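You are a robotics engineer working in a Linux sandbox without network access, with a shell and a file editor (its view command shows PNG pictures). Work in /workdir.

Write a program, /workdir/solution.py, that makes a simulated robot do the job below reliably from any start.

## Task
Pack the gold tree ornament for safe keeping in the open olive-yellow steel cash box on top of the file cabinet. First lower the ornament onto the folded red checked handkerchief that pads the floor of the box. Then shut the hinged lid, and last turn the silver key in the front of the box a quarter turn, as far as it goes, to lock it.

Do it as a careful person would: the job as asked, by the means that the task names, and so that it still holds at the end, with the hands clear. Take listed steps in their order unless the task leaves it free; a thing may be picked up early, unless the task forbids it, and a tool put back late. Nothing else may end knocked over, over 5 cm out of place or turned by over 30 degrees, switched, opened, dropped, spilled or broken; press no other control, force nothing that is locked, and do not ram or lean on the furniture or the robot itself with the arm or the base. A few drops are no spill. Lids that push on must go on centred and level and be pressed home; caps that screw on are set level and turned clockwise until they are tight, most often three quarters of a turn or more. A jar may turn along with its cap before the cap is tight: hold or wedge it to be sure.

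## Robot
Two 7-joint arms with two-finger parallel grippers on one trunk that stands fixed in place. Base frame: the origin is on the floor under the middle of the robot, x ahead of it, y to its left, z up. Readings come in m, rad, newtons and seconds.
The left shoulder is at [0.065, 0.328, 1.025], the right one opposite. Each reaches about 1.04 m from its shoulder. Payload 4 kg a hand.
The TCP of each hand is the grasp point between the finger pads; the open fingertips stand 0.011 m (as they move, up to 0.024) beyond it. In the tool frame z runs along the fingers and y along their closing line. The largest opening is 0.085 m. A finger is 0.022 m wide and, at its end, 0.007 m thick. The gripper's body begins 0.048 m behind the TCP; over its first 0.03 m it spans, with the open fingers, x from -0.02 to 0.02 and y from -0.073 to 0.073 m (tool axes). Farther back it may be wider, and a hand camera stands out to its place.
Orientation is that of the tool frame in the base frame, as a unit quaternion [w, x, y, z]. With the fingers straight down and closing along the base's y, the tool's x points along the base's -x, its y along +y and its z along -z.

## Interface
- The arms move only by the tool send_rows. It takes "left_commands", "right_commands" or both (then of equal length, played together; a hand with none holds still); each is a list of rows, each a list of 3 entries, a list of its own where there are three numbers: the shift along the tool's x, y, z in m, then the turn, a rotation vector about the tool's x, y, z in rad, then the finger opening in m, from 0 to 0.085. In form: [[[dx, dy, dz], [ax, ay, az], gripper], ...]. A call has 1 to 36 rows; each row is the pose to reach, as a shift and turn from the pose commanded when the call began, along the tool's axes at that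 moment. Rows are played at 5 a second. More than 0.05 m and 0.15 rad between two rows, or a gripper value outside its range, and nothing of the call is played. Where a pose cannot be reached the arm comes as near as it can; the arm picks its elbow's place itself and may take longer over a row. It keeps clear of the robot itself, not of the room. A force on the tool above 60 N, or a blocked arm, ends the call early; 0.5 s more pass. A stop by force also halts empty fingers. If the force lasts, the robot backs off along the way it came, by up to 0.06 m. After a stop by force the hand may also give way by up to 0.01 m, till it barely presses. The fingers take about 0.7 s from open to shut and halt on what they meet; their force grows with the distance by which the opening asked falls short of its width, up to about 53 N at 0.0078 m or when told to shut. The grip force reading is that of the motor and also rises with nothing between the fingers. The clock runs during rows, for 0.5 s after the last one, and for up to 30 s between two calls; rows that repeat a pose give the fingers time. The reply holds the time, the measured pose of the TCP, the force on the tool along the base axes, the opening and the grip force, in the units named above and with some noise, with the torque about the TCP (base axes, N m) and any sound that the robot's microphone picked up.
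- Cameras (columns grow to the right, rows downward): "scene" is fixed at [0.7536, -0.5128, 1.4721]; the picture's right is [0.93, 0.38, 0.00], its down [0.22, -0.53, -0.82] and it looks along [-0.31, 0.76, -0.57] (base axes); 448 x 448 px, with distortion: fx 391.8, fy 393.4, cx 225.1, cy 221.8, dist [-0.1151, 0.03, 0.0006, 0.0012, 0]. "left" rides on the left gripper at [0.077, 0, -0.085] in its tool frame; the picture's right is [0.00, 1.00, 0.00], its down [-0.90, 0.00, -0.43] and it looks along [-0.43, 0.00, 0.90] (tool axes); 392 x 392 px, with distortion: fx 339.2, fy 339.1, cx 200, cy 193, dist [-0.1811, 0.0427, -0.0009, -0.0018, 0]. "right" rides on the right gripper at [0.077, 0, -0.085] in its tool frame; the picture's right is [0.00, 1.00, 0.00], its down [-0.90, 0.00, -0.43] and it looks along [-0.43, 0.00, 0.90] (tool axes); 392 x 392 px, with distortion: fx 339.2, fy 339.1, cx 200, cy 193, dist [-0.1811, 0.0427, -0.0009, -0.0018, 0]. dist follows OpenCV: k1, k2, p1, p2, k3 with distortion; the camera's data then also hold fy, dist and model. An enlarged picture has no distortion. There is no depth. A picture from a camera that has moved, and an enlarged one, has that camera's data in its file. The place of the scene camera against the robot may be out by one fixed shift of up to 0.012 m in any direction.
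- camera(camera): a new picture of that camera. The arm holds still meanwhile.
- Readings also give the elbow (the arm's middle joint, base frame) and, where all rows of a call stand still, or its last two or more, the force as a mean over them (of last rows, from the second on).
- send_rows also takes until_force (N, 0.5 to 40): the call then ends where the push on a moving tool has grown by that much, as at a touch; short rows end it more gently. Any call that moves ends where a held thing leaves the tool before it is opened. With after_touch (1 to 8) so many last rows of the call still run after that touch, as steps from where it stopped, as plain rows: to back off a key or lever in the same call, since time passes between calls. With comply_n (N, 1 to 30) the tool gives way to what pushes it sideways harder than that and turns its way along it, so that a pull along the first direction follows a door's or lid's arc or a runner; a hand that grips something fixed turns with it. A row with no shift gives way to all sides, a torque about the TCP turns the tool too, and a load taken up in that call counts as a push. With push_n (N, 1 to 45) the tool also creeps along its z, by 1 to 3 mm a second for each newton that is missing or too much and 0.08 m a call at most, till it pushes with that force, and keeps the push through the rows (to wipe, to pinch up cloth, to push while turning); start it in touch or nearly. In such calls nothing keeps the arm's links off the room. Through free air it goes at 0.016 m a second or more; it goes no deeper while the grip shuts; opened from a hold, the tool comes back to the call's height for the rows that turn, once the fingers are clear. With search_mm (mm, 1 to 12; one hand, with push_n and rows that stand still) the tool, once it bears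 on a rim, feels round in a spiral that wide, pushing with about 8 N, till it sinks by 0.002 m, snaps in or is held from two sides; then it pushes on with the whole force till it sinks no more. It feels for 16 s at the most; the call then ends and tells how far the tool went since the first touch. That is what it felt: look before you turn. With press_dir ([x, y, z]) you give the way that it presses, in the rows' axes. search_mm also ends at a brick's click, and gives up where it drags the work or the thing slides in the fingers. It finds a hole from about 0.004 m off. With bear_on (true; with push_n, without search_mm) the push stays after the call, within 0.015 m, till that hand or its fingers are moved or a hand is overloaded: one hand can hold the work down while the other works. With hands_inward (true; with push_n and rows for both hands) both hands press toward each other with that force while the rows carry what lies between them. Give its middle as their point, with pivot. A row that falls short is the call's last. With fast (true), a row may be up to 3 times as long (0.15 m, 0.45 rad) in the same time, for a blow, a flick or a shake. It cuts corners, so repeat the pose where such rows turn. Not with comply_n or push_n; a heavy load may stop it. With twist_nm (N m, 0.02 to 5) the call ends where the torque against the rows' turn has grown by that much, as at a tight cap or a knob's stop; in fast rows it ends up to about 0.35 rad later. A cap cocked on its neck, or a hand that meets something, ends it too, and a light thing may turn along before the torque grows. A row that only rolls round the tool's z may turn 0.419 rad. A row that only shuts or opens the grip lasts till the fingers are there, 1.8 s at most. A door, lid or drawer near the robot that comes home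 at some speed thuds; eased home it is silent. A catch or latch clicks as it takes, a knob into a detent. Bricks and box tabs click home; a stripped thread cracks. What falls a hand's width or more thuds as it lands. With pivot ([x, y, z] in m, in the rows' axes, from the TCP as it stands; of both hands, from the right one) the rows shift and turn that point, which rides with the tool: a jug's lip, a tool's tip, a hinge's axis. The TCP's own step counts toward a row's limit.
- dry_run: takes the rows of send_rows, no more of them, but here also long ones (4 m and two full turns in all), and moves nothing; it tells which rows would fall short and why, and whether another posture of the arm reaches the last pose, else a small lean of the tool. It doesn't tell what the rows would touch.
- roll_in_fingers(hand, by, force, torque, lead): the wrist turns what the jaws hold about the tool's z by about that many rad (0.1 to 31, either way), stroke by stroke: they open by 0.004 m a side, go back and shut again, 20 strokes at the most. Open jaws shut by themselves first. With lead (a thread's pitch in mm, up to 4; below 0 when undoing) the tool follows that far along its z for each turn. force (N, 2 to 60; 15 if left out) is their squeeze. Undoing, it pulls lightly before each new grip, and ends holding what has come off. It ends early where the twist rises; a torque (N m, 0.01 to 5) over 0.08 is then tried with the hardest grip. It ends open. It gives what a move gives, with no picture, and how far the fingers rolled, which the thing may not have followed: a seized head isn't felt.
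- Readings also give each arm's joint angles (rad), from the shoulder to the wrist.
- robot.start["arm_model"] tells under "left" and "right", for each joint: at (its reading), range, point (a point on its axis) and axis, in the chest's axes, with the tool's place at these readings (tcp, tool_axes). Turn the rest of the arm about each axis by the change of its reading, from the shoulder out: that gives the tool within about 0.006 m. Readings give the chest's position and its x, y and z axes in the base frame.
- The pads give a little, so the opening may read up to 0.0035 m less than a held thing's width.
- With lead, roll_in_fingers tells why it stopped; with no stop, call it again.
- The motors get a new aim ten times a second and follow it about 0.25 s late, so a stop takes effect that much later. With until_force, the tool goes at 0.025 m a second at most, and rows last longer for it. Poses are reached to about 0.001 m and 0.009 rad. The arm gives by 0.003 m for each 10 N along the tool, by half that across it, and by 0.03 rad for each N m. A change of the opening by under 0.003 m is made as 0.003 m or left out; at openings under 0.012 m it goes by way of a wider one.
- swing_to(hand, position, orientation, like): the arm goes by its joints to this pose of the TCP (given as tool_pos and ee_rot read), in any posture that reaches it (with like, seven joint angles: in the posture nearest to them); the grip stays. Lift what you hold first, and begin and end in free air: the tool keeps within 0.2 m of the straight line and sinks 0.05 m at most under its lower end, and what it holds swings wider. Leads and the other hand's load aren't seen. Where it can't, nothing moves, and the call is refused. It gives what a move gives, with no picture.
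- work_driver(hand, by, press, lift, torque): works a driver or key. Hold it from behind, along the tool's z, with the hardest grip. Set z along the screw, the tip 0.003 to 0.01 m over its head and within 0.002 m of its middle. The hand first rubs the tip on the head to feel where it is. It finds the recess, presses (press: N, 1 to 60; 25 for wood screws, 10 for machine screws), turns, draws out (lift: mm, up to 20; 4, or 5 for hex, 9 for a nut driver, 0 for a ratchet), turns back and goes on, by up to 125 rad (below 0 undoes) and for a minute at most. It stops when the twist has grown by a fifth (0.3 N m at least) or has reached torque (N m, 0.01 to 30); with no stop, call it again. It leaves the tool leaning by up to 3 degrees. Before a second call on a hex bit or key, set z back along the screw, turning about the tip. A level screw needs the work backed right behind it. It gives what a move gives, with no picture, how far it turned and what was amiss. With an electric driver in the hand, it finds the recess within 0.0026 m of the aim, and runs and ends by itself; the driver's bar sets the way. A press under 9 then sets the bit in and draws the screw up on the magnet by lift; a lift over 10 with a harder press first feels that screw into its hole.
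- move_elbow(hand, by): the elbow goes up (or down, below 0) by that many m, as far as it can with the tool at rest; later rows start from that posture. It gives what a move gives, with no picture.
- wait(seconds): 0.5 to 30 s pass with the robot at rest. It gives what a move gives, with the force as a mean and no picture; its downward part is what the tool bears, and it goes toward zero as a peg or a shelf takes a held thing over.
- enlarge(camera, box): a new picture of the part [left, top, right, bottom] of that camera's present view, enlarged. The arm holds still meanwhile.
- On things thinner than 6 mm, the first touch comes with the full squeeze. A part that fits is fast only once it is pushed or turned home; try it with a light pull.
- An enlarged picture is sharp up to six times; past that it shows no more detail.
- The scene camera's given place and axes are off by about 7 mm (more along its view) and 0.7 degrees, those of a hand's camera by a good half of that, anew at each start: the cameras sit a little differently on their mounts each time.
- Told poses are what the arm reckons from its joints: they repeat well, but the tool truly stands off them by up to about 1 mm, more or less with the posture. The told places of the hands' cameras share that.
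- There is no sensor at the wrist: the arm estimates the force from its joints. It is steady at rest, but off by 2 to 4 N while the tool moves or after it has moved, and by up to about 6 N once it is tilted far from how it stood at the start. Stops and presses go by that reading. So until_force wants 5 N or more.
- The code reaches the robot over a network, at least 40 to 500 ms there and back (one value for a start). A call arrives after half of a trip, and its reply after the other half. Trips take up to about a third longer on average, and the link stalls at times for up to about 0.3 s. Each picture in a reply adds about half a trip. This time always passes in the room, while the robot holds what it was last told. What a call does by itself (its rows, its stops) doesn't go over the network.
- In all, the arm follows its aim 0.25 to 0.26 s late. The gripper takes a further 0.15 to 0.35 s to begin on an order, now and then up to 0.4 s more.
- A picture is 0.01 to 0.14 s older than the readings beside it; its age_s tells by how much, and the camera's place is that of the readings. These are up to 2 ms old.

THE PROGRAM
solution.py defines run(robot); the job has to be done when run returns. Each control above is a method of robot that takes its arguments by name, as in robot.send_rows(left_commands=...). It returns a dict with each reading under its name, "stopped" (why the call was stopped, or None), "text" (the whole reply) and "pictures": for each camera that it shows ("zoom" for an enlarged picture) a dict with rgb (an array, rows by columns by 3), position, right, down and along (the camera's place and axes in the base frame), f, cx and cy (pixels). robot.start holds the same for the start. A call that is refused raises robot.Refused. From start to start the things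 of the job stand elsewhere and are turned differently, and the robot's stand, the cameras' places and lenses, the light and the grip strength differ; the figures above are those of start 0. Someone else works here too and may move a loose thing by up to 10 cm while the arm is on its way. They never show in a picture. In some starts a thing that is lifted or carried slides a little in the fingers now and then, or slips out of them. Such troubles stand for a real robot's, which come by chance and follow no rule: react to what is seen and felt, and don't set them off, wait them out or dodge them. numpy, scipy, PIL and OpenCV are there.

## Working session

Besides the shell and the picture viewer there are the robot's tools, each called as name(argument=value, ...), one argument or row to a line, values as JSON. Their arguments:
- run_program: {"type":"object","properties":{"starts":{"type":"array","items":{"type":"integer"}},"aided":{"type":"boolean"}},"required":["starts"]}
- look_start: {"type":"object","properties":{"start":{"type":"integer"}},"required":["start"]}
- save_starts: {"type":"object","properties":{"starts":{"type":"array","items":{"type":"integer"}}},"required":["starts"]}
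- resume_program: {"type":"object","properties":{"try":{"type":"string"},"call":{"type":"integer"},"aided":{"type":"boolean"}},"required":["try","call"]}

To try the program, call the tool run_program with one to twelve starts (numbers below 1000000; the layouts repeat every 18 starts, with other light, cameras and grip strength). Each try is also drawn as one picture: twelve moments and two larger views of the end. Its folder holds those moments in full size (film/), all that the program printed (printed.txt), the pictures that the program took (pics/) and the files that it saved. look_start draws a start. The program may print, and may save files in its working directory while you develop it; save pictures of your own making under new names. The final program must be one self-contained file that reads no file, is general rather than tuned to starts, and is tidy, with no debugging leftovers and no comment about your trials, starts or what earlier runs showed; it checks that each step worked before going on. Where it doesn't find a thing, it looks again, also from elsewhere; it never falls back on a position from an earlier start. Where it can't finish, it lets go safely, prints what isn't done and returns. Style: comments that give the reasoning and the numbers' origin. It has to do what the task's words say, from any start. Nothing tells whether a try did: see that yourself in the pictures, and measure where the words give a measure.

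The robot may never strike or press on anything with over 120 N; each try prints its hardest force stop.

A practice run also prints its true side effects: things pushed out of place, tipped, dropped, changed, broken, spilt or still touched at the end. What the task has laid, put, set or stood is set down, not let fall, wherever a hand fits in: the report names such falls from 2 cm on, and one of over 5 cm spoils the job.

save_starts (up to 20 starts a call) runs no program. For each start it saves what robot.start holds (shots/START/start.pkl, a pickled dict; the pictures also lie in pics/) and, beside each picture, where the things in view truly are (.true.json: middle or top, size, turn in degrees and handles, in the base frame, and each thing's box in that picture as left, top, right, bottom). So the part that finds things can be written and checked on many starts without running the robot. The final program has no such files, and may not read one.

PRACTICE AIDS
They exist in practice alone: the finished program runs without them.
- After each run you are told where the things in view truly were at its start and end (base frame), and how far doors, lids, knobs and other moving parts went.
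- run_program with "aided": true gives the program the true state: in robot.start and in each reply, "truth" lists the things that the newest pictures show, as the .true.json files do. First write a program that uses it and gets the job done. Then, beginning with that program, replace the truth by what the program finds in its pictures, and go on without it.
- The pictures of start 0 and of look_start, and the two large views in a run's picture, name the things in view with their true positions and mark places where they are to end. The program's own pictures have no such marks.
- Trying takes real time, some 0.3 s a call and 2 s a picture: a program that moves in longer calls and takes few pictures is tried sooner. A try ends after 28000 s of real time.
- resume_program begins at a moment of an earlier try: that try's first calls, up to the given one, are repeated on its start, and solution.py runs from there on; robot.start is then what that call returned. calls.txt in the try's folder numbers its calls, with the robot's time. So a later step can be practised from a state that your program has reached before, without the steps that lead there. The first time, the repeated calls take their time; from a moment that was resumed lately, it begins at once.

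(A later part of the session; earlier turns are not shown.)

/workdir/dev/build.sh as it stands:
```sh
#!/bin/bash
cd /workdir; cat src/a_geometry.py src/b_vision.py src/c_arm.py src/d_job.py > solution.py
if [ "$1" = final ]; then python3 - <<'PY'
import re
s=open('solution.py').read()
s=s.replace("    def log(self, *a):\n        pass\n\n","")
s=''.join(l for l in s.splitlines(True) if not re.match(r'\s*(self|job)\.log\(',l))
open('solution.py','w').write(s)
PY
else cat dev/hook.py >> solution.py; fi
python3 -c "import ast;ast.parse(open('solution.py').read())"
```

```bash
cd /workdir && cat src/b_vision.py
```

```text
class View:
    """One picture, its camera, and the colour measures that tell the things apart.

    `mount` is the camera's error against its told pose (shift and turn in its own axes).
    It is shared by all views of that camera and improves as the box is fitted.
    """

    def __init__(self, camera, picture, mount, tool=None):
        self.camera, self.mount, self.tool = camera, mount, tool
        self.told_position = np.array(picture["position"], float)
        self.told_axes = Rotation.from_matrix(
            np.column_stack([picture[k] for k in ("right", "down", "along")])).as_matrix()
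        self.focal = np.array([picture["f"], picture.get("fy", picture["f"])])
        self.centre = np.array([picture["cx"], picture["cy"]])
        self.dist = np.array(picture.get("dist", np.zeros(5)), float)
        rgb = cv2.GaussianBlur(picture["rgb"].astype(np.float32), (0, 0), 0.7) + 4
        red, self.bright, self.blue = np.moveaxis(rgb, 2, 0)
        # Colour ratios don't change with the brightness of the light. As (redness,
        # yellowness): box (0.12, 0.5), cabinet (0.1, 0.17), cloth (0.55, 0.16),
        # wood (0.5, 0.7), gold (0.28, 1.0); a colour cast shifts both by up to 0.06.
        self.redness = np.log(red / self.bright)
        self.yellowness = np.log(self.bright / self.blue)
        # This mix is 0.35 on the box's paint and under 0.15 on the cabinet and on wood.
        self.olive = (1.6 * self.bright - 0.6 * red - self.blue) / (self.bright + 4)

    def pose(self, mount=None):
        mount = self.mount if mount is None else mount
        return self.told_position + self.told_axes @ mount[:3], self.told_axes @ turn(mount[3:])

    def in_camera(self, points, mount=None):
        position, axes = self.pose(mount)
        return (np.atleast_2d(points) - position) @ axes

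    def pixels(self, flat):
        """Pixels of pinhole coordinates (OpenCV's lens model)."""
        x, y = flat[..., 0], flat[..., 1]
        k1, k2, p1, p2, k3 = self.dist
        r2 = x * x + y * y
        k = 1 + r2 * (k1 + r2 * (k2 + r2 * k3))
        bent = np.stack([x * k + 2 * p1 * x * y + p2 * (r2 + 2 * x * x),
                         y * k + 2 * p2 * x * y + p1 * (r2 + 2 * y * y)], axis=-1)
        return bent * self.focal + self.centre

    def flat(self, points, mount=None):
        """Pinhole coordinates of points in the base frame."""
        p = self.in_camera(points, mount)
        return p[:, :2] / np.maximum(p[:, 2:], 0.01)

    def project(self, points, mount=None):
        return self.pixels(self.flat(points, mount))

    def rays(self, pixels):
        """Unit directions, in the base frame, of these pixels."""
        bent = (np.atleast_2d(pixels) - self.centre) / self.focal
        flat = cv2.undistortPointsIter(bent[:, None], np.eye(3), self.dist, None, None,
                                       (cv2.TERM_CRITERIA_COUNT, 20, 0))[:, 0]
        rays = np.column_stack([flat, np.ones(len(flat))]) @ self.pose()[1].T
        return rays / np.linalg.norm(rays, axis=1, keepdims=True)

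    def on_level(self, pixels, height):
        """Where the rays of these pixels meet a level plane."""
        position, rays = self.pose()[0], self.rays(pixels)
        return position + rays * (height - position[2]) / rays[:, 2:]

    def hide(self, middle, radius):
        """Blank out what lies within a ball."""
        rays = self.rays(pixels_of(np.ones_like(self.bright)))
        hidden = np.linalg.norm(np.cross(rays, middle - self.pose()[0]), axis=1) < radius
        self.olive.flat[hidden], self.bright.flat[hidden] = np.nan, 0

    def paint(self):
        """Mask of the box's olive paint."""
        return ((self.olive > 0.23) & (self.redness < 0.27) & (self.redness > -0.05)
                & (self.yellowness < 0.8) & (self.bright > 35))


def sample(image, pixels):
    """The image's values at these pixels; NaN outside it."""
    return map_coordinates(image, [pixels[..., 1], pixels[..., 0]], order=1, cval=np.nan)


def steepest_fall(image, starts, normals, reach):
    """Search `reach` pixels both ways along each normal for the image's steepest fall.
    Returns the pixels of the edges and which of them are true peaks of the slope."""
    steps = np.arange(-reach - 3, reach + 3.1, 0.5)
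    profile = sample(image, starts[:, None] + steps[:, None] * normals[:, None])
    fall = np.nan_to_num(-gaussian_filter1d(profile, 2, axis=1, order=1), nan=-1e3)
    rows, best = np.arange(len(starts)), fall[:, 6:-6].argmax(axis=1) + 6
    before, peak, after = (fall[rows, best + k] for k in (-1, 0, 1))
    found = (peak >= np.maximum(before, after)) & (np.minimum(before, after) > -1e3)
    between = np.clip(0.5 * (before - after) / (before - 2 * peak + after - 1e-9), -1, 1)
    return starts + (steps[best] + 0.5 * between)[:, None] * normals, found


def blobs(mask, smallest):
    """The mask's connected patches, largest first."""
    mask = cv2.morphologyEx(mask.astype(np.uint8), cv2.MORPH_OPEN, np.ones((3, 3), np.uint8))
    _, labels, stats, _ = cv2.connectedComponentsWithStats(mask)
    areas = stats[1:, cv2.CC_STAT_AREA]
    return [labels == k + 1 for k in np.argsort(-areas)[:6] if areas[k] >= smallest]


def pixels_of(mask):
    return np.argwhere(mask)[:, ::-1].astype(float)


def outline_weights(view, box):
    """Points every 4 pixels along the model's outline, as weights on its corners, and the
    same for a step along the outline."""
    parts = [(view.flat(p) * view.focal[0]).astype(np.float32) for p in box.parts()]
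    hulls = [cv2.convexHull(p, returnPoints=False)[:, 0] for p in parts]
    first = np.cumsum([0] + [len(p) for p in parts])
    one = np.eye(first[-1])
    points, steps = [], []
    for k, (part, hull) in enumerate(zip(parts, hulls)):
        others = [parts[j][hulls[j]] for j in range(len(parts)) if j != k]
        for a, b in zip(hull, np.roll(hull, -1)):
            count = min(int(np.linalg.norm(part[a] - part[b]) / 4 + 0.7), 150)
            for t in (np.arange(count) + 0.5) / max(count, 1):
                weights = (1 - t) * one[first[k] + a] + t * one[first[k] + b]
                points.append(weights)
                steps.append((one[first[k] + b] - one[first[k] + a], others))
    points = np.reshape(points, (-1, len(one)))
    flat = view.flat(points @ np.vstack(box.parts()))
    shown = [i for i, p in enumerate(flat) if p @ p < 0.9 and all(
        cv2.pointPolygonTest(other, tuple(p * view.focal[0]), True) < -3 for other in steps[i][1])]
    return points[shown], np.reshape([steps[i][0] for i in shown], (-1, len(one)))


def outline_edges(view, box, reach):
    """Match the model's outline to the edge of the paint. Returns the weights, edge pixels
    and normals of the matches, and how many outline points were open to view."""
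    weights, steps = outline_weights(view, box)
    model = np.vstack(box.parts())
    starts = view.project(weights @ model)
    along = view.project((weights + 0.01 * steps) @ model) - starts
    normals = along[:, ::-1] * [1, -1] / np.linalg.norm(along, axis=1, keepdims=True)
    edges, found = steepest_fall(view.olive, starts, normals, reach)
    inside, outside = (sample(view.olive, edges + k * normals) for k in (-3, 3))
    found &= (inside > 0.22) & (inside - outside > 0.12)
    # Where the picture is dark, the black gripper may hide the outline.
    open_to_view = np.sum(sample(view.bright, starts - 3 * normals) > 70)
    return weights[found], edges[found], normals[found], open_to_view


def pad_outline(view):
    """Points along the end and the far side of each finger pad, in the base frame, with
    their pixels and outward normals. The pads stand dark against the background, and their
    places on the tool are known, so they tie the camera to the TCP."""
    position, axes, opening = view.tool
    t = np.linspace(0.15, 0.85, 8)[:, None]
    points, steps, inward = [], [], []
    for side in (-1, 1):
        corner = np.array([-FINGER_WIDTH / 2, side * opening / 2, fingertip(opening)])
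        for edge, other in ((FINGER_WIDTH * X, -Z), (-0.03 * Z, X)):
            points += list(corner + t * edge)
            steps += [0.01 * edge] * len(t)
            inward += [0.001 * other] * len(t)
    points = np.array(points) @ axes.T + position
    pixels = view.project(points)
    along, inward = (view.project(points + np.array(d) @ axes.T) - pixels for d in (steps, inward))
    normals = along[:, ::-1] * [1, -1] / np.linalg.norm(along, axis=1, keepdims=True)
    return points, pixels, -np.sign(np.sum(normals * inward, axis=1, keepdims=True)) * normals


def pad_edges(view):
    """Match the pads' outline to edges. Returns points, edge pixels and normals."""
    points, starts, normals = pad_outline(view)
    edges, found = steepest_fall(-view.bright, starts, normals, 6)
    inside, outside = (sample(view.bright, edges + k * normals) for k in (-3, 3))
    found &= (inside < 90) & (outside > 1.5 * inside)
    return points[found], edges[found], normals[found]


def align_to_pads(views):
    """Shift a hand camera's mount to where the pads' outline has most contrast. So close by,
    a millimetre is three pixels, and edges alone would be searched for too near. The shifts
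    span four times the camera's usual error."""
    view, lightest = views[0], np.log(np.max([v.bright for v in views], axis=0))
    points, _, normals = pad_outline(view)
    shifts = np.array(list(product(range(-12, 13), range(-12, 13), range(-22, 23, 2)))) / 1000
    p = view.in_camera(points) + view.mount[:3] - shifts[:, None]
    pixels = view.pixels(p[..., :2] / p[..., 2:])
    contrast = sample(lightest, pixels + 2.5 * normals) - sample(lightest, pixels - 2.5 * normals)
    view.mount[:3] = shifts[np.nan_to_num(contrast).clip(0, 1).sum(axis=1).argmax()]


def fit_box(views, box, spread, reaches, free_mounts=False, pads=False):
    """Fit the box to its outline in the views. `spread` is how far each of its numbers may
    be off. With `free_mounts` the cameras' mounts are fitted too, with `pads` also to the
    fingers. Returns the box and each view's share of outline within 1.5 pixels of an edge."""
    mounts = {v.camera: v.mount for v in views} if free_mounts else {}
    slot = {name: slice(5 + 6 * i, 11 + 6 * i) for i, name in enumerate(mounts)}
    expected = np.concatenate([box.numbers, np.zeros(6 * len(mounts))])
    # By the data sheet the scene camera is off by about 10 mm (more along its view) and
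    # 0.7 degrees, and a hand's camera by about half of that.
    usual = np.array([0.010, 0.010, 0.014, 0.7 * DEG, 0.7 * DEG, 0.7 * DEG])
    spreads = np.concatenate([spread] + [usual / (1 if name == "scene" else 2) for name in mounts])
    state = np.concatenate([box.numbers, *mounts.values()])

    def miss(state, view, points, edges, normals):
        mount = state[slot[view.camera]] if mounts else None
        return np.sum((view.project(points, mount) - edges) * normals, axis=1)

    def misses(state):
        model = np.vstack(Box(*state[:5]).parts())
        return ([miss(state, v, m[0] @ model, m[1], m[2]) for v, m in zip(views, outlines)]
                + [miss(state, v, *m) for v, m in fingers])

    for reach in reaches:
        outlines = [outline_edges(v, Box(*state[:5]), reach) for v in views]
        fingers = [(v, pad_edges(v)) for v in views if pads and v.tool]
        for _ in range(4):
            # Gauss-Newton steps that play down stray edges. Neighbouring edge points err
            # together, so each one counts as if it were good to 2 pixels only.
            now = np.concatenate(misses(state))
            slopes = np.column_stack([(np.concatenate(misses(state + 1e-3 * d)) - now) / 1e-3
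                                      for d in np.diag(spreads)])
            weighted = slopes.T / (1 + (now / (reach / 4)) ** 2) / 2.0 ** 2
            state = state - spreads * np.linalg.solve(
                weighted @ slopes + np.eye(len(state)),
                weighted @ now + (state - expected) / spreads)
        for name, mount in mounts.items():
            mount[:] = state[slot[name]]
    shares = [np.sum(np.abs(miss) < 1.5) / max(outline[3], 60)
              for miss, outline in zip(misses(state), outlines)]
    return Box(*state[:5]), shares


def silhouette(view, box, size, scale):
    """The box, drawn into a square pinhole picture with this focal length."""
    shape = np.zeros((size, size), np.uint8)
    for part in box.parts():
        flat = np.clip(view.flat(part), -20, 20) * scale + size / 2
        cv2.fillConvexPoly(shape, cv2.convexHull(np.int32(flat * 16)), 1, shift=4)
    return shape > 0


def pinhole_pixels(view, size, scale):
    """The view's pixel for each pixel of such a pinhole picture."""
    return view.pixels((np.stack(np.meshgrid(range(size), range(size)), axis=-1) - size / 2) / scale)


def stray_paint(views, box):
    """The share of the box's paint that shows outside the model's silhouette. An arm in
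    front of the box only hides paint, so this rises only if the model is wrong."""
    size, scale = 224, 140.0
    stray, total = 1, 1
    for view in views:
        shape = cv2.dilate(np.uint8(silhouette(view, box, size, scale)), np.ones((3, 3))) > 0
        pixels = pinhole_pixels(view, size, scale)
        for patch in blobs(view.paint(), 400):
            patch = sample(patch.astype(float), pixels) > 0.5
            if np.any(patch & shape):
                stray, total = stray + np.sum(patch & ~shape), total + np.sum(patch)
    return stray / total


def search_box(views, known=None):
    """Rough pose of the box, from how well its silhouette covers the paint in all views,
    or None. A `known` box gives the height, so that one view is enough."""
    size, scale = 112, 70.0     # small pinhole pictures that hold each camera's whole field
    seen, centres = [], []
    for view in views:
        patches = blobs(view.paint(), 400)
        if patches:
            pixels = pinhole_pixels(view, size, scale)
            paint = sample(np.any(patches, axis=0).astype(float), pixels) > 0.5
            seen.append((view, paint, (sample(view.bright, pixels) > 70) & ~paint))
            centres.append((view, pixels_of(patches[0]).mean(axis=0)))
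    if len(seen) < (1 if known else 2):
        return None

    def overlap(numbers):
        both, either = 0, 1
        for view, paint, other in seen:
            shape = silhouette(view, Box(*numbers), size, scale)
            both += np.count_nonzero(paint & shape)
            either += np.count_nonzero(paint | (other & shape))
        return both / either * (0 <= numbers[4] <= LID_OPEN + 10 * DEG)

    def climb(numbers, strides):
        moves = np.diag([1, 1, 0 if known else 1, 6, 4])    # metres and radians alike
        moves = [sign * m for m in moves if m.any() for sign in (1, -1)]
        best = overlap(numbers)
        for stride in strides:
            for _ in range(25):
                before = best
                for move in moves:
                    score = overlap(numbers + stride * move)
                    if score > best:
                        best, numbers = score, numbers + stride * move
                if best == before:
                    break
        return best, numbers

    if known:
        middle = np.mean([view.on_level(c, known.z + RIM)[0] for view, c in centres], axis=0)
        turns = product(known.yaw + np.array([-30, 0, 30]) * DEG, (0, LID_OPEN / 2, LID_OPEN))
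    else:   # the point nearest to the rays through the middle of the paint
        across = [np.eye(3) - np.outer(*view.rays(c)[[0, 0]]) for view, c in centres]
        middle = np.linalg.lstsq(sum(across), sum(
            a @ view.pose()[0] for a, (view, _) in zip(across, centres)), rcond=None)[0]
        turns = product(np.arange(-180, 180, 30) * DEG, [LID_OPEN])
    tries = [climb(np.array([*(middle - RIM * Z), *angles]), (0.04, 0.02)) for angles in turns]
    tries = [climb(numbers, (0.01, 0.005, 0.0025))
             for _, numbers in sorted(tries, key=lambda t: -t[0])[:3]]
    return Box(*max(tries, key=lambda t: t[0])[1])


def fit_ball(view, patch):
    """The middle of a ball round a patch of gold, from the cone of rays that graze it.
    Returns it with the share of the ball's outline that the picture bears out."""
    position, angles = view.pose()[0], np.arange(0, 360, 4) * DEG
    outward = np.column_stack([np.cos(angles), np.sin(angles)])
    centre, radius = cv2.minEnclosingCircle(pixels_of(patch).astype(np.float32))
    starts = centre + radius * outward
    for reach in (3 + int(radius / 6), 3):
        # Gold reflects hardly any blue, whatever it mirrors, so blue shows its edge best.
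        # Only the outer fifth pales, where it mirrors a white ground at a grazing angle.
        edges, found = steepest_fall(-view.blue, starts, outward, reach)
        deep, inside, outside = (sample(view.yellowness, edges + k * outward)
                                 for k in (-2 - radius / 5, -3, 3))
        found &= (deep > 0.65) & (inside - outside > 0.15)
        if found.mean() < 0.25:
            return position, 0.0
        # Rays that graze a ball all have the same product with its direction.
        rays, weights = view.rays(edges[found]), np.ones(found.sum())
        for _ in range(8):
            axis = np.linalg.lstsq(rays * weights[:, None], weights, rcond=None)[0]
            cone = np.arccos(min(1 / np.linalg.norm(axis), 0.99999))
            off = (np.arccos(np.minimum(rays @ unit(axis), 1)) - cone) * view.focal[0]
            weights = 1 / np.sqrt(1 + (off / (0.5 + radius / 80)) ** 2)
        axis = unit(axis)
        around = view.rays(starts)
        around -= np.outer(around @ axis, axis)
        around /= np.linalg.norm(around, axis=1, keepdims=True)
        starts = view.project(position + np.cos(cone) * axis + np.sin(cone) * around)
    return (position + axis * BALL_RADIUS / np.sin(cone),
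            np.sum(np.abs(off) < 1 + radius / 30) / len(angles))


def find_ornament(view, box):
    """The ornament's middle, or None. Shadows in the box are as yellow as its paler parts,
    so both a wide and a strict idea of gold are tried, and the roundest patch is taken."""
    best, ornament = 1 / 3, None
    for level in (0.75, 1.0):
        gold = (view.yellowness > np.maximum(level, view.redness + 0.55)) & (view.redness > 0.1)
        gold = cv2.morphologyEx(np.uint8(gold), cv2.MORPH_CLOSE, np.ones((5, 5), np.uint8))
        for patch in blobs(gold, 80):
            middle, share = fit_ball(view, patch)
            slack = 0.1 * np.linalg.norm(middle - view.pose()[0])   # range by size is weak
            if share > best and -slack < middle[2] - box.z - BALL_RADIUS < 0.13 + slack:
                best, ornament = share, middle
    return ornament


def fused(sightings):
    """One position from several (camera position, position seen). A sighting is good to
    0.3 % of its range across the line of sight, and to 1.5 % along it."""
    weights = []
    for camera, seen in sightings:
        along = np.outer(unit(seen - camera), unit(seen - camera))
        weights.append(((np.eye(3) - along) / 0.003 ** 2 + along / 0.015 ** 2)
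                       / np.sum((seen - camera) ** 2))
    return np.linalg.solve(sum(weights), sum(w @ s[1] for w, s in zip(weights, sightings)))


def find_tray(views, box, ball):
    """The clear tray round or near the ornament, or None. Its lip shows only as a faint
    line, so the views are laid on the lip's level, where that line alone agrees between
    them, and are matched to its shape. Slopes are squared as complex numbers: this keeps
    a line's direction and drops whether it is light or dark."""
    cell, half, span = 0.0015, 80, 100      # the template's half side and the search, in cells

    def square(cells):
        steps = np.arange(-cells, cells + 1) * cell
        return np.stack(np.meshgrid(steps, steps), axis=-1)

    def lines(image):
        rows, columns = np.gradient(image)
        return np.nan_to_num((columns + 1j * rows) ** 2)

    def channels(image):
        return np.dstack([image.real, image.imag]).astype(np.float32)

    plan = ball[:2] + square(half + span)
    level = np.dstack([plan, np.full(plan.shape[:2], box.z + TRAY_RIM)]).reshape(-1, 3)
    seen = 0
    for view in views:
        pixels = view.project(level).reshape(plan.shape)
        slopes = lines(sample(np.log(view.bright), pixels))
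        # Faint and strong lines count alike, down to the grain of 0.6 % a cell.
        slopes /= cv2.GaussianBlur(np.abs(slopes), (0, 0), 3) + 0.006 ** 2
        seen += slopes * (sample(view.yellowness, pixels) < 0.35) / len(views)
    best, tray = 0.6, None      # a tray scores 0.75 or more, other things up to 0.45
    for yaw in np.arange(0, 180, 3) * DEG:
        axes = turn(yaw * Z)[:2, :2]
        out = beyond_lip(square(half) @ axes) / cell
        # Straight edges abound on the cabinet; round corners are the tray's own.
        in_corner = np.all(np.abs(square(half) @ axes) > TRAY_HALF - TRAY_CORNER, axis=-1)
        template = lines(out) * np.exp(-out ** 2) * (1 + in_corner)
        match = cv2.matchTemplate(channels(seen), channels(template / np.abs(template).sum()),
                                  cv2.TM_CCORR)
        # The wall can't run through the ornament.
        match *= np.abs(beyond_lip(square(span) @ axes) + TRAY_LIP / 2) > BALL_RADIUS - 0.003
        _, score, _, (column, row) = cv2.minMaxLoc(match)
        if score > best:
            best, tray = score, Tray(np.array([*plan[row + half, column + half], box.z]), yaw)
    return tray


def find_cloth(view, box):
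    """The middle of the handkerchief's top in box axes, or None unless all of it shows."""
    red = (view.redness > 0.33) & (view.redness - view.yellowness > 0.12)
    for patch in blobs(red, 200):
        points = box.local(view.on_level(pixels_of(patch), box.z + CLOTH_TOP))
        middle, sides, _ = cv2.minAreaRect(points[:, :2].astype(np.float32))
        if abs(middle[0]) < HALF_DEPTH and abs(middle[1]) < HALF_WIDTH and min(sides) > 0.085:
            return np.array([*middle, CLOTH_TOP])
    return None
```

```bash
cd /workdir && cat dev/hook.py dev/stat.py dev/moves.py; ls runs
```

```text
# ---- dev hook ----
import pickle as _pk, sys as _sys
_out=open('log.txt','w')
def _fmt(a):
    if isinstance(a,np.ndarray) and a.ndim==1: return '['+' '.join('%.4g'%x if abs(x)>=1 else '%.4f'%x for x in a)+']'
    if isinstance(a,(list,tuple)): return '('+' '.join(_fmt(x) for x in a)+')'
    if isinstance(a,Tray): return 'tray %s %.0f'%(_fmt(a.origin[:2]),a.yaw/DEG)
    if isinstance(a,(float,np.floating)): return '%.3f'%a
    return str(a)
def _w(*a): _out.write(' '.join(_fmt(x) for x in a)+'\n'); _out.flush()
_T={}; _N=[0]
def _truth(r):
    for t in r.get('truth',[]) or []: _T[t['name']]=t
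_S=[None]
def _state():
    o=[]
    if 'tree ornament' in _T: t=_T['tree ornament']; o+=['ball',t['centre'],'tilt',t['tilt']]
    if 'cash box lid' in _T: t=_T['cash box lid']; o+=['hinge',t['pivot'],t['axis'][:2],'lid',t['now']]
    if 'cash box key' in _T: o+=['key',_T['cash box key']['now']]
    return ' '.join(str(x).replace(' ','') for x in o)
class _Rb:
    def __init__(s,r): s.r=r; s.start=r.start; s.Refused=r.Refused; _truth(r.start)
    def __getattr__(s,n):
        def f(**k):
            try: r=getattr(s.r,n)(**k)
            except s.r.Refused as e: _w('   REFUSED',n,e); raise
            _truth(r)
            extra=[l for l in r['text'].split('\n') if not l.startswith(('left_','right_','clock','chest','taken')) and 'allow a turn' not in l]
            if n=='dry_run':
                if 'short' in r['text']: _w('   dry',r['text'][:150])
            elif 'clock' in r:
                h=k.get('hand') or ('left' if 'left_commands' in k else 'right')
                _w('   %s %s t%.0f'%(n[:5],h[0],r['clock']),'F',r[h+'_contact_force'].__repr__(),'T',r[h+'_ft_torque'].__repr__(),'w %.4f %.0f'%(r[h+'_grip_width'],r[h+'_gripper_force']),'q',str(np.round(r[h+'_joint angles'],1).tolist()).replace(' ',''),'ez %.2f'%r[h+'_elbow'][2],*[e[:110] for e in extra])
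                st=_state()
                if st!=_S[0]: _S[0]=st; _w('      TRUE',st)
            s.last=r
            return r
        return f
_view_of=Job.view_of
def _vo(self,camera,picture):
    v=_view_of(self,camera,picture); v.tag='%02d_%s'%(_N[0],camera); _N[0]+=1
    _pk.dump(dict(picture,camera=camera,tool=v.tool,mount=v.mount.copy(),box=self.box and self.box.numbers,truth=dict(_T),step=_sys._getframe(2).f_code.co_name),open(v.tag+'.pkl','wb'))
    _w('   pic',v.tag)
    return v
Job.view_of=_vo
def _log(self,*a):
    e=[]
    if a[0] in('start','survey','survey+pads','refit') and 'folded handkerchief' in _T:
        p=np.array(_T['cash box lid']['pivot']); e=['ERR hinge',np.round((self.box.at(HINGE)-p)*1e3,1).tolist(),'yaw %.2f'%(self.box.yaw/DEG-45),'lid %.2f'%(self.box.lid/DEG-_T['cash box lid']['now'])]
    if a[0]=='ball' and a[1] is not None and 'tree ornament' in _T: e=['ERR',np.round((a[1]-_T['tree ornament']['centre'])*1e3,1).tolist()]
    _w(*a,*[str(x) for x in e])
Job.log=_log
_run=run
def run(robot):
    _run(_Rb(robot))
import sys,glob,re,numpy as np
for d in sorted(sum([glob.glob('runs/'+a) for a in sys.argv[1:]],[]),key=lambda d:(d[:8],int(d.split('start')[1])%18)):
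    L=open(d+'/log.txt').read().split('\n'); n=int(d.split('start')[1])
    errs=[];lidshut=[];stray=[];sh=[];truth=None;lid=105;F=[];T=[];low=[];left=[];grip=[];ballerr=[];prev=''
    for l in L:
        m=re.search(r'TRUE ball \[(.*?)\] tilt (\S+) hinge \[(.*?)\].* lid (\S+)',l)
        if m: truth=m; lid=float(m[4])
        m=re.search(r'^(survey|refit).*ERR hinge \[(.*?)\] yaw (\S+) lid (\S+)',l)
        if m:
            errs.append([float(x) for x in m[2].split(',')])
            if lid<1: lidshut.append(float(m[4]))
        m=re.search(r'^shares \((.*?)\) (\S+)',l)
        if m: stray.append(float(m[2])); sh.append(max(float(x) for x in m[1].split()))
        m=re.search(r' F \[(.*?)\] T \[(.*?)\]',l)
        if m: F.append(np.linalg.norm(eval(m[1]))); T.append(np.linalg.norm(eval(m[2])))
        if l.startswith('lowered'): low.append(round(float(l.split()[-1][:-1])*1e3))
        if l.startswith('left'): left.append(round(float(l.split()[1])))
        if l.startswith('ball') and 'ERR' in l and prev.startswith('ball'): ballerr.append(l.split('ERR')[1].replace(' ',''))
        prev=l
    e=np.abs(errs).max(0) if errs else None
    b=np.array(eval(truth[1]))-np.array(eval(truth[3]))+[0.0636,0.0636,0.07] if truth else 0
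    print(d[5:],'L%d'%(n%18),'err',e,'shutlid %.1f'%max(lidshut+[-9]),'stray %.3f sh %.2f'%(max(stray+[0]),min(sh+[9])),'F %.0f T %.1f'%(max(F),max(T)),'low',low,'left',left,'ball',np.round(b*1e3).astype(int),'tilt',truth and truth[2],'dry',sum('dry' in l for l in L),'fresh',sum('fresh' in l for l in L),'ez %.2f'%min(float(m[1]) for l in L if (m:=re.search(r' ez (\S+)',l))),[l[8:40] for l in L if l.startswith('TROUBLE')])
import sys,glob,re,numpy as np
c=np.sqrt(.5); R=np.array([[c,c],[-c,c]])
seen={}
for d in sorted(glob.glob('runs/*/log.txt')):
    n=int(d.split('start')[1].split('/')[0]); last=None; t='0'; w=0.085; out=[]
    for l in open(d):
        m=re.search(r' t(\d+) F.* w (\S+) (\d+)',l)
        if m: t=m[1]; held=abs(float(m[2])-0.06)<0.005 and int(m[3])>5
        m=re.search(r'TRUE ball \[(.*?)\] tilt (\S+) hinge \[(.*?)\].* lid (\S+)',l)
        if m:
            b=np.array(eval(m[1])); h=np.array(eval(m[3])); p=R@(b-h)[:2]+[0.09,0]
            if last is None: last=np.array([0.11,-0.21])
            if np.linalg.norm(p-last)>0.012 and not held and b[2]<0.78: out.append('t%s %s->%s'%(t,np.round((last-[0.11,-0.21])*1e3).astype(int),np.round((p-[0.11,-0.21])*1e3).astype(int)))
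            last=p
    if out and d[5:8]>=(sys.argv[1] if len(sys.argv)>1 else '0'): print(d[5:-8],'L%d'%(n%18),out)
002_start0
003_start10
004_start10
005_start0
006_start0
007_start0
007_start11
007_start5
008_start5
009_start0
009_start11
009_start5
010_start10
010_start13
010_start2
010_start3
010_start5
010_start7
011_start5
012_start5
013_start13
014_start13
015_start13
016_start0
016_start10
016_start11
016_start2
016_start5
016_start9
017_start1
017_start12
017_start14
017_start15
017_start16
017_start17
017_start20
017_start4
017_start6
017_start8
017_start9
018_start13
019_start23
019_start25
019_start28
019_start29
019_start31
019_start41
019_start43
019_start46
019_start47
019_start49
019_start64
019_start65
020_start8
021_start8
```

```bash
cd /workdir && dev/build.sh && tail -5 solution.py && python3 -c "
for n in (21,36,82,83,85,77,74,81,39,54,101,103): print(n,n%18,end='; ')"
```

```text
    _w(*a,*[str(x) for x in e])
Job.log=_log
_run=run
def run(robot):
    _run(_Rb(robot))
21 3; 36 0; 82 10; 83 11; 85 13; 77 5; 74 2; 81 9; 39 3; 54 0; 101 11; 103 13; 
```

run_program(
  starts=[21,36,82,83,85,77,74,81,39,54,101,103],
  aided=true,
)

```text
start 21: the program ran to its end; ended at 223 s after 109 calls; force stops 0; side effects: none; picture: runs/022_start21/film.png
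truly, at the start (base frame, m): tree ornament middle [0.841, 0.134, 0.77], turned -135.0 degrees; folded handkerchief middle [0.614, 0.204, 0.741], turned -135.0 degrees; cash box lid middle [0.71, 0.3, 0.886], turned to 105.0 degrees (shut 0.0, open 105.0); cash box key middle [0.543, 0.133, 0.778], turned to 90.0 degrees (shut 0.0, open 90.0)
truly, at the end (base frame, m): cash box lid middle [0.614, 0.206, 0.826], turned to -0.0 degrees (shut 0.0, open 105.0); cash box key middle [0.544, 0.135, 0.778], turned to -0.0 degrees (shut 0.0, open 90.0); cash box middle [0.615, 0.206, 0.768], turned -45.0 degrees
truly, parts that move: cash box lid turns from 0 (shut) to 105 (open) degrees: 105 at the start, 0 to 105 on the way, -0 at the end; cash box key turns from 0 (shut) to 90 (open) degrees: 90 at the start, -0 to 90 on the way, -0 at the end
Done: the ornament is packed, and the box is shut and locked.

start 36: the program ran to its end; ended at 287 s after 185 calls; force stops 0; side effects: none; picture: runs/022_start36/film.png
truly, at the start (base frame, m): tree ornament middle [0.819, 0.112, 0.77], turned -135.0 degrees; folded handkerchief middle [0.593, 0.182, 0.741], turned -135.0 degrees; cash box lid middle [0.688, 0.278, 0.886], turned to 105.0 degrees (shut 0.0, open 105.0); cash box key middle [0.521, 0.111, 0.778], turned to 90.0 degrees (shut 0.0, open 90.0)
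truly, at the end (base frame, m): cash box lid middle [0.592, 0.184, 0.826], turned to -0.0 degrees (shut 0.0, open 105.0); cash box key middle [0.522, 0.113, 0.778], turned to 0.0 degrees (shut 0.0, open 90.0); cash box middle [0.593, 0.185, 0.768], turned -45.0 degrees
truly, parts that move: cash box lid turns from 0 (shut) to 105 (open) degrees: 105 at the start, -0 to 105 on the way, -0 at the end; cash box key turns from 0 (shut) to 90 (open) degrees: 90 at the start, -0 to 90 on the way, 0 at the end
pack: the box isn't where it was
pack: the box isn't where it was
Done: the ornament is packed, and the box is shut and locked.

start 82: the program ran to its end; ended at 190 s after 109 calls; force stops 0; side effects: none; picture: runs/022_start82/film.png
truly, at the start (base frame, m): tree ornament middle [0.893, 0.115, 0.77], turned -135.0 degrees; folded handkerchief middle [0.667, 0.186, 0.741], turned -135.0 degrees; cash box lid middle [0.762, 0.282, 0.886], turned to 105.0 degrees (shut 0.0, open 105.0); cash box key middle [0.595, 0.114, 0.778], turned to 90.0 degrees (shut 0.0, open 90.0)
truly, at the end (base frame, m): cash box lid middle [0.668, 0.184, 0.826], turned to -0.0 degrees (shut 0.0, open 105.0); cash box key middle [0.598, 0.112, 0.778], turned to 0.0 degrees (shut 0.0, open 90.0); cash box middle [0.669, 0.184, 0.768], turned -44.0 degrees
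truly, parts that move: cash box lid turns from 0 (shut) to 105 (open) degrees: 105 at the start, -0 to 105 on the way, -0 at the end; cash box key turns from 0 (shut) to 90 (open) degrees: 90 at the start, -0 to 90 on the way, 0 at the end
Done: the ornament is packed, and the box is shut and locked.

start 83: the program ran to its end; ended at 212 s after 127 calls; force stops 0; side effects: none; picture: runs/022_start83/film.png
truly, at the start (base frame, m): tree ornament middle [0.897, 0.12, 0.77], turned -135.0 degrees; folded handkerchief middle [0.671, 0.19, 0.741], turned -135.0 degrees; cash box lid middle [0.767, 0.286, 0.886], turned to 105.0 degrees (shut 0.0, open 105.0); cash box key middle [0.599, 0.119, 0.778], turned to 90.0 degrees (shut 0.0, open 90.0)
truly, at the end (base frame, m): cash box lid middle [0.669, 0.189, 0.826], turned to -0.0 degrees (shut 0.0, open 105.0); cash box key middle [0.599, 0.118, 0.778], turned to 0.0 degrees (shut 0.0, open 90.0); cash box middle [0.67, 0.19, 0.768], turned -45.0 degrees
truly, parts that move: cash box lid turns from 0 (shut) to 105 (open) degrees: 105 at the start, 0 to 105 on the way, -0 at the end; cash box key turns from 0 (shut) to 90 (open) degrees: 90 at the start, -0 to 90 on the way, 0 at the end
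pack: the ornament has moved
Done: the ornament is packed, and the box is shut and locked.

start 85: the program ran to its end; ended at 198 s after 109 calls; force stops 0; side effects: none; picture: runs/022_start85/film.png
truly, at the start (base frame, m): tree ornament middle [0.884, 0.106, 0.77], turned -135.0 degrees; folded handkerchief middle [0.658, 0.177, 0.741], turned -135.0 degrees; cash box lid middle [0.753, 0.272, 0.886], turned to 105.0 degrees (shut 0.0, open 105.0); cash box key middle [0.586, 0.105, 0.778], turned to 90.0 degrees (shut 0.0, open 90.0)
truly, at the end (base frame, m): cash box lid middle [0.658, 0.177, 0.826], turned to -0.0 degrees (shut 0.0, open 105.0); cash box key middle [0.587, 0.105, 0.778], turned to 0.0 degrees (shut 0.0, open 90.0); cash box middle [0.658, 0.177, 0.768], turned -45.0 degrees; fabric bundle middle [0.366, 0.832, 1.156], turned -47.0 degrees; fabric bundle middle [0.366, 0.834, 1.136], turned -43.0 degrees; fabric bundle middle [0.366, 0.834, 1.116], turned -45.0 degrees
truly, parts that move: cash box lid turns from 0 (shut) to 105 (open) degrees: 105 at the start, -0 to 105 on the way, -0 at the end; cash box key turns from 0 (shut) to 90 (open) degrees: 90 at the start, -0 to 90 on the way, 0 at the end
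Done: the ornament is packed, and the box is shut and locked.

start 77: the program ran to its end; ended at 205 s after 109 calls; force stops 0; side effects: none; picture: runs/022_start77/film.png
truly, at the start (base frame, m): tree ornament middle [0.67, 0.034, 0.77], turned -135.0 degrees; folded handkerchief middle [0.444, 0.105, 0.741], turned -135.0 degrees; cash box lid middle [0.54, 0.2, 0.886], turned to 105.0 degrees (shut 0.0, open 105.0); cash box key middle [0.372, 0.033, 0.778], turned to 90.0 degrees (shut 0.0, open 90.0); cash box middle [0.444, 0.105, 0.768], turned -45.0 degrees; writing pad middle [0.644, -0.011, 0.735], turned -45.0 degrees
truly, at the end (base frame, m): cash box lid middle [0.44, 0.103, 0.826], turned to -0.0 degrees (shut 0.0, open 105.0); cash box key middle [0.37, 0.032, 0.778], turned to 0.0 degrees (shut 0.0, open 90.0); cash box middle [0.441, 0.104, 0.768], turned -45.0 degrees
truly, parts that move: cash box lid turns from 0 (shut) to 105 (open) degrees: 105 at the start, 0 to 105 on the way, -0 at the end; cash box key turns from 0 (shut) to 90 (open) degrees: 90 at the start, -0 to 90 on the way, 0 at the end
Done: the ornament is packed, and the box is shut and locked.

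start 74: the program ran to its end; ended at 222 s after 109 calls; force stops 0; side effects: none; picture: runs/022_start74/film.png
truly, at the start (base frame, m): tree ornament middle [0.684, 0.048, 0.77], turned -135.0 degrees; folded handkerchief middle [0.457, 0.118, 0.741], turned -135.0 degrees; cash box lid middle [0.553, 0.214, 0.886], turned to 105.0 degrees (shut 0.0, open 105.0); cash box key middle [0.386, 0.047, 0.778], turned to 90.0 degrees (shut 0.0, open 90.0); cash box middle [0.457, 0.118, 0.768], turned -45.0 degrees
truly, at the end (base frame, m): cash box lid middle [0.458, 0.119, 0.826], turned to -0.0 degrees (shut 0.0, open 105.0); cash box key middle [0.387, 0.048, 0.778], turned to 0.0 degrees (shut 0.0, open 90.0); cash box middle [0.458, 0.12, 0.768], turned -45.0 degrees
truly, parts that move: cash box lid turns from 0 (shut) to 105 (open) degrees: 105 at the start, -0 to 105 on the way, -0 at the end; cash box key turns from 0 (shut) to 90 (open) degrees: 90 at the start, -0 to 90 on the way, 0 at the end
Done: the ornament is packed, and the box is shut and locked.

start 81: the program ran to its end; ended at 223 s after 109 calls; force stops 0; side effects: none; picture: runs/022_start81/film.png
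truly, at the start (base frame, m): tree ornament middle [0.716, 0.009, 0.77], turned -135.0 degrees; folded handkerchief middle [0.49, 0.08, 0.741], turned -135.0 degrees; cash box lid middle [0.586, 0.175, 0.886], turned to 105.0 degrees (shut 0.0, open 105.0); cash box key middle [0.418, 0.008, 0.778], turned to 90.0 degrees (shut 0.0, open 90.0)
truly, at the end (base frame, m): cash box lid middle [0.488, 0.082, 0.826], turned to -0.0 degrees (shut 0.0, open 105.0); cash box key middle [0.417, 0.012, 0.778], turned to 0.0 degrees (shut 0.0, open 90.0); cash box middle [0.489, 0.083, 0.768], turned -45.0 degrees
truly, parts that move: cash box lid turns from 0 (shut) to 105 (open) degrees: 105 at the start, -0 to 105 on the way, -0 at the end; cash box key turns from 0 (shut) to 90 (open) degrees: 90 at the start, -0 to 90 on the way, 0 at the end
Done: the ornament is packed, and the box is shut and locked.

start 39: the program ran to its end; ended at 186 s after 109 calls; force stops 0; side effects: none; picture: runs/022_start39/film.png
truly, at the start (base frame, m): tree ornament middle [0.841, 0.134, 0.77], turned -135.0 degrees; folded handkerchief middle [0.614, 0.204, 0.741], turned -135.0 degrees; cash box lid middle [0.71, 0.3, 0.886], turned to 105.0 degrees (shut 0.0, open 105.0); cash box key middle [0.543, 0.133, 0.778], turned to 90.0 degrees (shut 0.0, open 90.0)
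truly, at the end (base frame, m): cash box lid middle [0.615, 0.206, 0.826], turned to -0.0 degrees (shut 0.0, open 105.0); cash box key middle [0.544, 0.135, 0.778], turned to -0.0 degrees (shut 0.0, open 90.0); cash box middle [0.615, 0.207, 0.768], turned -45.0 degrees
truly, parts that move: cash box lid turns from 0 (shut) to 105 (open) degrees: 105 at the start, 0 to 105 on the way, -0 at the end; cash box key turns from 0 (shut) to 90 (open) degrees: 90 at the start, -0 to 90 on the way, -0 at the end
Done: the ornament is packed, and the box is shut and locked.

start 54: the program ran to its end; ended at 180 s after 109 calls; force stops 0; side effects: none; picture: runs/022_start54/film.png
truly, at the start (base frame, m): tree ornament middle [0.819, 0.112, 0.77], turned -135.0 degrees; folded handkerchief middle [0.593, 0.183, 0.741], turned -135.0 degrees; cash box lid middle [0.688, 0.278, 0.886], turned to 105.0 degrees (shut 0.0, open 105.0); cash box key middle [0.521, 0.111, 0.778], turned to 90.0 degrees (shut 0.0, open 90.0)
truly, at the end (base frame, m): cash box lid middle [0.594, 0.183, 0.826], turned to -0.0 degrees (shut 0.0, open 105.0); cash box key middle [0.524, 0.112, 0.778], turned to 0.0 degrees (shut 0.0, open 90.0); cash box middle [0.595, 0.184, 0.768], turned -45.0 degrees
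truly, parts that move: cash box lid turns from 0 (shut) to 105 (open) degrees: 105 at the start, 0 to 105 on the way, -0 at the end; cash box key turns from 0 (shut) to 90 (open) degrees: 90 at the start, -0 to 90 on the way, 0 at the end
Done: the ornament is packed, and the box is shut and locked.

start 101: the program ran to its end; ended at 204 s after 109 calls; force stops 0; side effects: none; picture: runs/022_start101/film.png
truly, at the start (base frame, m): tree ornament middle [0.897, 0.12, 0.77], turned -135.0 degrees; folded handkerchief middle [0.671, 0.19, 0.741], turned -135.0 degrees; cash box lid middle [0.767, 0.286, 0.886], turned to 105.0 degrees (shut 0.0, open 105.0); cash box key middle [0.599, 0.119, 0.778], turned to 90.0 degrees (shut 0.0, open 90.0)
truly, at the end (base frame, m): cash box lid middle [0.671, 0.188, 0.826], turned to -0.0 degrees (shut 0.0, open 105.0); cash box key middle [0.601, 0.116, 0.778], turned to 0.0 degrees (shut 0.0, open 90.0); cash box middle [0.672, 0.188, 0.768], turned -44.0 degrees; fabric bundle middle [0.366, 0.832, 1.156], turned -47.0 degrees; fabric bundle middle [0.366, 0.834, 1.136], turned -43.0 degrees; fabric bundle middle [0.366, 0.834, 1.116], turned -45.0 degrees
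truly, parts that move: cash box lid turns from 0 (shut) to 105 (open) degrees: 105 at the start, -0 to 105 on the way, -0 at the end; cash box key turns from 0 (shut) to 90 (open) degrees: 90 at the start, -0 to 90 on the way, 0 at the end
Done: the ornament is packed, and the box is shut and locked.

start 103: the program ran to its end; ended at 185 s after 109 calls; force stops 0; side effects: none; picture: runs/022_start103/film.png
truly, at the start (base frame, m): tree ornament middle [0.884, 0.106, 0.77], turned -135.0 degrees; folded handkerchief middle [0.658, 0.177, 0.741], turned -135.0 degrees; cash box lid middle [0.753, 0.272, 0.886], turned to 105.0 degrees (shut 0.0, open 105.0); cash box key middle [0.586, 0.105, 0.778], turned to 90.0 degrees (shut 0.0, open 90.0)
truly, at the end (base frame, m): cash box lid middle [0.658, 0.177, 0.826], turned to -0.0 degrees (shut 0.0, open 105.0); cash box key middle [0.588, 0.107, 0.778], turned to -0.0 degrees (shut 0.0, open 90.0); cash box middle [0.659, 0.178, 0.768], turned -45.0 degrees
truly, parts that move: cash box lid turns from 0 (shut) to 105 (open) degrees: 105 at the start, 0 to 105 on the way, -0 at the end; cash box key turns from 0 (shut) to 90 (open) degrees: 90 at the start, -0 to 90 on the way, -0 at the end
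Done: the ornament is packed, and the box is shut and locked.
```

```bash
cd /workdir && python3 dev/stat.py '022*'; python3 dev/moves.py 022; grep -v '^   send\|^      TRUE' runs/022_start36/log.txt | head -120
```

```text
022_start36 L0 err [1.1 3.2 1.5] shutlid 1.1 stray 0.067 sh 0.11 F 5 T 1.1 low [0] left [90, 0] ball [ 3 -3 42] tilt 0 dry 0 fresh 0 ez 1.14 ["the box isn't where it was", "the box isn't where it was"]
022_start54 L0 err [1.5 1.5 0.5] shutlid 0.9 stray 0.005 sh 0.63 F 6 T 0.9 low [0] left [90, 0] ball [ 5 -7 42] tilt 0 dry 0 fresh 0 ez 1.09 []
022_start74 L2 err [1.9 2.3 2.7] shutlid 1.1 stray 0.001 sh 0.61 F 4 T 0.7 low [1] left [90, 0] ball [ 1 -5 42] tilt 0 dry 0 fresh 0 ez 1.18 []
022_start21 L3 err [1.3 2.1 2.4] shutlid 0.8 stray 0.021 sh 0.73 F 5 T 1.3 low [0] left [90, 0] ball [ 3 -9 42] tilt 0 dry 0 fresh 0 ez 1.11 []
022_start39 L3 err [3.  2.2 1.3] shutlid 0.9 stray 0.001 sh 0.52 F 6 T 0.9 low [-1] left [90, 0] ball [ 2 -7 42] tilt 0 dry 0 fresh 0 ez 1.11 []
022_start77 L5 err [2.1 1.7 2.5] shutlid 1.0 stray 0.002 sh 0.49 F 4 T 0.8 low [0] left [90, 0] ball [ 1 -3 42] tilt 0 dry 0 fresh 0 ez 1.20 []
022_start81 L9 err [1.8 1.7 2.4] shutlid 1.2 stray 0.001 sh 0.62 F 4 T 0.7 low [0] left [90, 0] ball [ 1 -3 42] tilt 0 dry 0 fresh 0 ez 1.09 []
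022_start82 L10 err [1.8 1.2 0.9] shutlid 1.3 stray 0.001 sh 0.65 F 5 T 1.0 low [12] left [90, 0] ball [ 7 -1 42] tilt 0 dry 0 fresh 0 ez 1.02 []
022_start83 L11 err [1.2 1.3 1.3] shutlid 1.2 stray 0.001 sh 0.57 F 7 T 1.0 low [8] left [90, 0] ball [ 6 -6 42] tilt 0 dry 1 fresh 1 ez 1.03 ['the ornament has moved']
022_start101 L11 err [0.9 1.1 2. ] shutlid 1.3 stray 0.001 sh 0.56 F 5 T 1.0 low [5] left [90, 0] ball [ 3 -3 42] tilt 0 dry 0 fresh 0 ez 1.03 []
022_start85 L13 err [1.5 1.9 1.4] shutlid 1.1 stray 0.001 sh 0.62 F 5 T 0.8 low [3] left [90, 0] ball [ 3 -5 42] tilt 0 dry 0 fresh 0 ez 1.03 []
022_start103 L13 err [1.7 2.4 2.7] shutlid 1.0 stray 0.001 sh 0.72 F 7 T 1.0 low [4] left [82, 0] ball [ 3 -5 42] tilt 0 dry 0 fresh 0 ez 1.03 []
022_start83 L11 ['t48 [0 1]->[55 -8]']
   pic 00_scene
   pic 01_right
   pic 02_left
start (0.915 0.884 0.736) 0.000 ERR hinge [4.6, -1.0, -1.2] yaw -0.04 lid 0.77
   pic 03_scene
   swing r t9 F [-1.1, -0.2, -0.8] T [-0.07, -0.18, -0.13] w 0.0853 0 q [-0.3,-0.2,0.0,1.6,0.0,1.7,0.0] ez 1.44
   swing l t19 F [-0.5, 0.2, -0.8] T [-0.07, -0.11, 0.16] w 0.0853 0 q [0.3,0.3,0.0,1.3,0.0,1.2,0.0] ez 1.42
   pic 04_left
   pic 05_left
   pic 06_left
   pic 07_scene
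shares (0.798 0.790 0.798 0.869) 0.000
survey [0.0041 -0.0029 0.0037 -0.0007 0.0081 -0.0007] ERR hinge [1.1, 2.6, 1.4] yaw 0.13 lid -0.66
   pic 08_left
   pic 09_left
ball [0.8174 0.1121 0.7719] ERR [-1.6, 0.1, 1.9]
ball [0.8165 0.1110 0.7767] ERR [-2.5, -1.0, 6.7]
   pic 10_scene
shares (0.388 0.509 0.733) 0.000
refit ERR hinge [0.1, 2.0, 1.4] yaw -0.45 lid 0.38
tray tray [0.8190 0.1136] 45
ball [0.8171 0.1118 0.7747] ERR [-1.9, -0.2, 4.7]
plans 5 (1.000 (30 0 0 2 34 14)) (0.987 (30 0 0 2 44 14))
   pic 11_left
ball [0.8188 0.1115 0.7703] ERR [-0.2, -0.5, 0.3]
   pic 12_left
ball [0.8192 0.1117 0.7691] ERR [0.2, -0.3, -0.9]
   pic 13_left
ball [0.8189 0.1112 0.7728] ERR [-0.1, -0.8, 2.8]
ball [0.8188 0.1115 0.7721] ERR [-0.2, -0.5, 2.1]
   pic 14_left
   pic 15_scene
shares (0.067 0.600) 0.046
shares (0.000 0.200) 0.067
TROUBLE the box isn't where it was
   pic 16_scene
   swing r t68 F [-0.7, 0.7, -1.4] T [-0.12, -0.24, -0.1] w 0.0853 0 q [-0.3,-0.2,0.0,1.6,0.0,1.7,0.0] ez 1.44
   swing l t75 F [0.4, -0.2, -0.3] T [0.16, 0.13, 0.08] w 0.0724 0 q [0.3,0.3,0.0,1.3,-0.0,1.2,0.0] ez 1.43
   pic 17_left
   pic 18_left
   pic 19_left
   pic 20_scene
shares (0.766 0.740 0.850 0.879) 0.000
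survey [0.0041 -0.0027 0.0039 -0.0006 0.0080 -0.0004] ERR hinge [1.1, 2.6, 1.5] yaw 0.13 lid -0.71
   pic 21_left
   pic 22_left
ball [0.8173 0.1119 0.7718] ERR [-1.7, -0.1, 1.8]
ball [0.8163 0.1112 0.7766] ERR [-2.7, -0.8, 6.6]
   pic 23_scene
shares (0.650 0.519 0.716) 0.000
refit ERR hinge [0.1, 1.9, 1.4] yaw -0.71 lid 0.52
tray tray [0.8189 0.1134] 45
ball [0.8168 0.1118 0.7750] ERR [-2.2, -0.2, 5.0]
plans 5 (1.000 (30 0 0 2 34 14)) (0.996 (30 0 0 2 44 14))
   pic 24_left
ball [0.8185 0.1114 0.7698] ERR [-0.5, -0.6, -0.2]
   pic 25_left
ball [0.8187 0.1114 0.7690] ERR [-0.3, -0.6, -1.0]
   pic 26_left
ball [0.8187 0.1111 0.7721] ERR [-0.3, -0.9, 2.1]
ball [0.8185 0.1113 0.7717] ERR [-0.5, -0.7, 1.7]
   pic 27_left
   pic 28_scene
shares (0.050 0.619) 0.040
shares (0.000 0.111) 0.062
TROUBLE the box isn't where it was
   pic 29_scene
   swing r t124 F [-0.8, -0.5, -2.1] T [-0.1, -0.13, 0.07] w 0.0853 0 q [-0.3,-0.2,0.0,1.6,0.0,1.7,0.0] ez 1.44
   swing l t131 F [-0.3, 0.3, -2.5] T [-0.08, -0.18, 0.04] w 0.0724 0 q [0.3,0.3,0.0,1.3,-0.0,1.2,0.0] ez 1.42
   pic 30_left
   pic 31_left
   pic 32_left
   pic 33_scene
shares (0.759 0.750 0.818 0.860) 0.000
survey [0.0041 -0.0026 0.0039 0.0000 0.0087 -0.0002] ERR hinge [1.0, 2.6, 1.2] yaw 0.11 lid -0.71
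   pic 34_left
   pic 35_left
ball [0.8171 0.1111 0.7717] ERR [-1.9, 0.1, 1.7]
ball [0.8164 0.1103 0.7766] ERR [-2.6, -0.7, 6.6]
   pic 36_scene
shares (0.550 0.594 0.716) 0.000
refit ERR hinge [-0.0, 1.9, 1.1] yaw -0.54 lid 0.48
tray tray [0.8188 0.1126] 45
ball [0.8168 0.1109 0.7750] ERR [-2.2, -0.1, 5.0]
plans 5 (0.990 (20 15 0 2 24 24)) (1.000 (30 0 0 2 34 14))
   pic 37_left
ball [0.8185 0.1108 0.7698] ERR [-0.5, -0.2, -0.2]
   pic 38_left
ball [0.8188 0.1107 0.7717] ERR [-0.2, -0.3, 1.7]
   pic 39_left
ball [0.8211 0.1105 0.7752] ERR [2.1, -0.5, 5.2]
ball [0.8190 0.1108 0.7716] ERR [-0.0, -0.2, 1.6]
   pic 40_left
   pic 41_scene
shares (0.000 0.588) 0.002
refit ERR hinge [0.3, 3.2, 1.1] yaw 0.02 lid -0.25
   pic 42_left
   pic 43_scene
shares (0.267 0.941) 0.000
refit ERR hinge [0.6, 2.4, 1.3] yaw 0.22 lid -0.26
lowered [0.0004 -0.0004 0.0002]
   pic 44_left
   pic 45_scene
shares (0.763 0.877) 0.000
refit ERR hinge [0.5, 2.1, 1.2] yaw 0.35 lid -0.66
ball [0.5928 0.1815 0.7666] ERR [-2.2, 0.5, -8.4]
   pic 46_left
   pic 47_scene
shares (0.815 0.906) 0.000
refit ERR hinge [0.5, 2.4, 1.2] yaw 0.17 lid -0.33
ball [0.5919 0.1819 0.7649] ERR [-3.1, 0.9, -10.1]
lid plans [1 1 1 1 1 1 1 1 1]
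home [0.0005 -0.0008 0.0001]
   pic 48_left
   pic 49_scene
shares (0.896 0.800) 0.000
refit ERR hinge [-1.0, 1.9, 1.4] yaw 0.41 lid 0.68
   swing l t219 F [1.5, 1.9, -3.6] T [-0.21, 0.27, 0.02] w 0.0853 0 q [-0.4,-0.2,-0.0,1.6,-0.0,1.7,0.0] ez 1.44
   swing r t223 F [-0.3, -1.6, -2.8] T [0.42, -0.26, 0.14] w 0.0853 0 q [0.8,0.4,-0.0,1.3,0.0,0.8,0.0] ez 1.41
   pic 50_right
```

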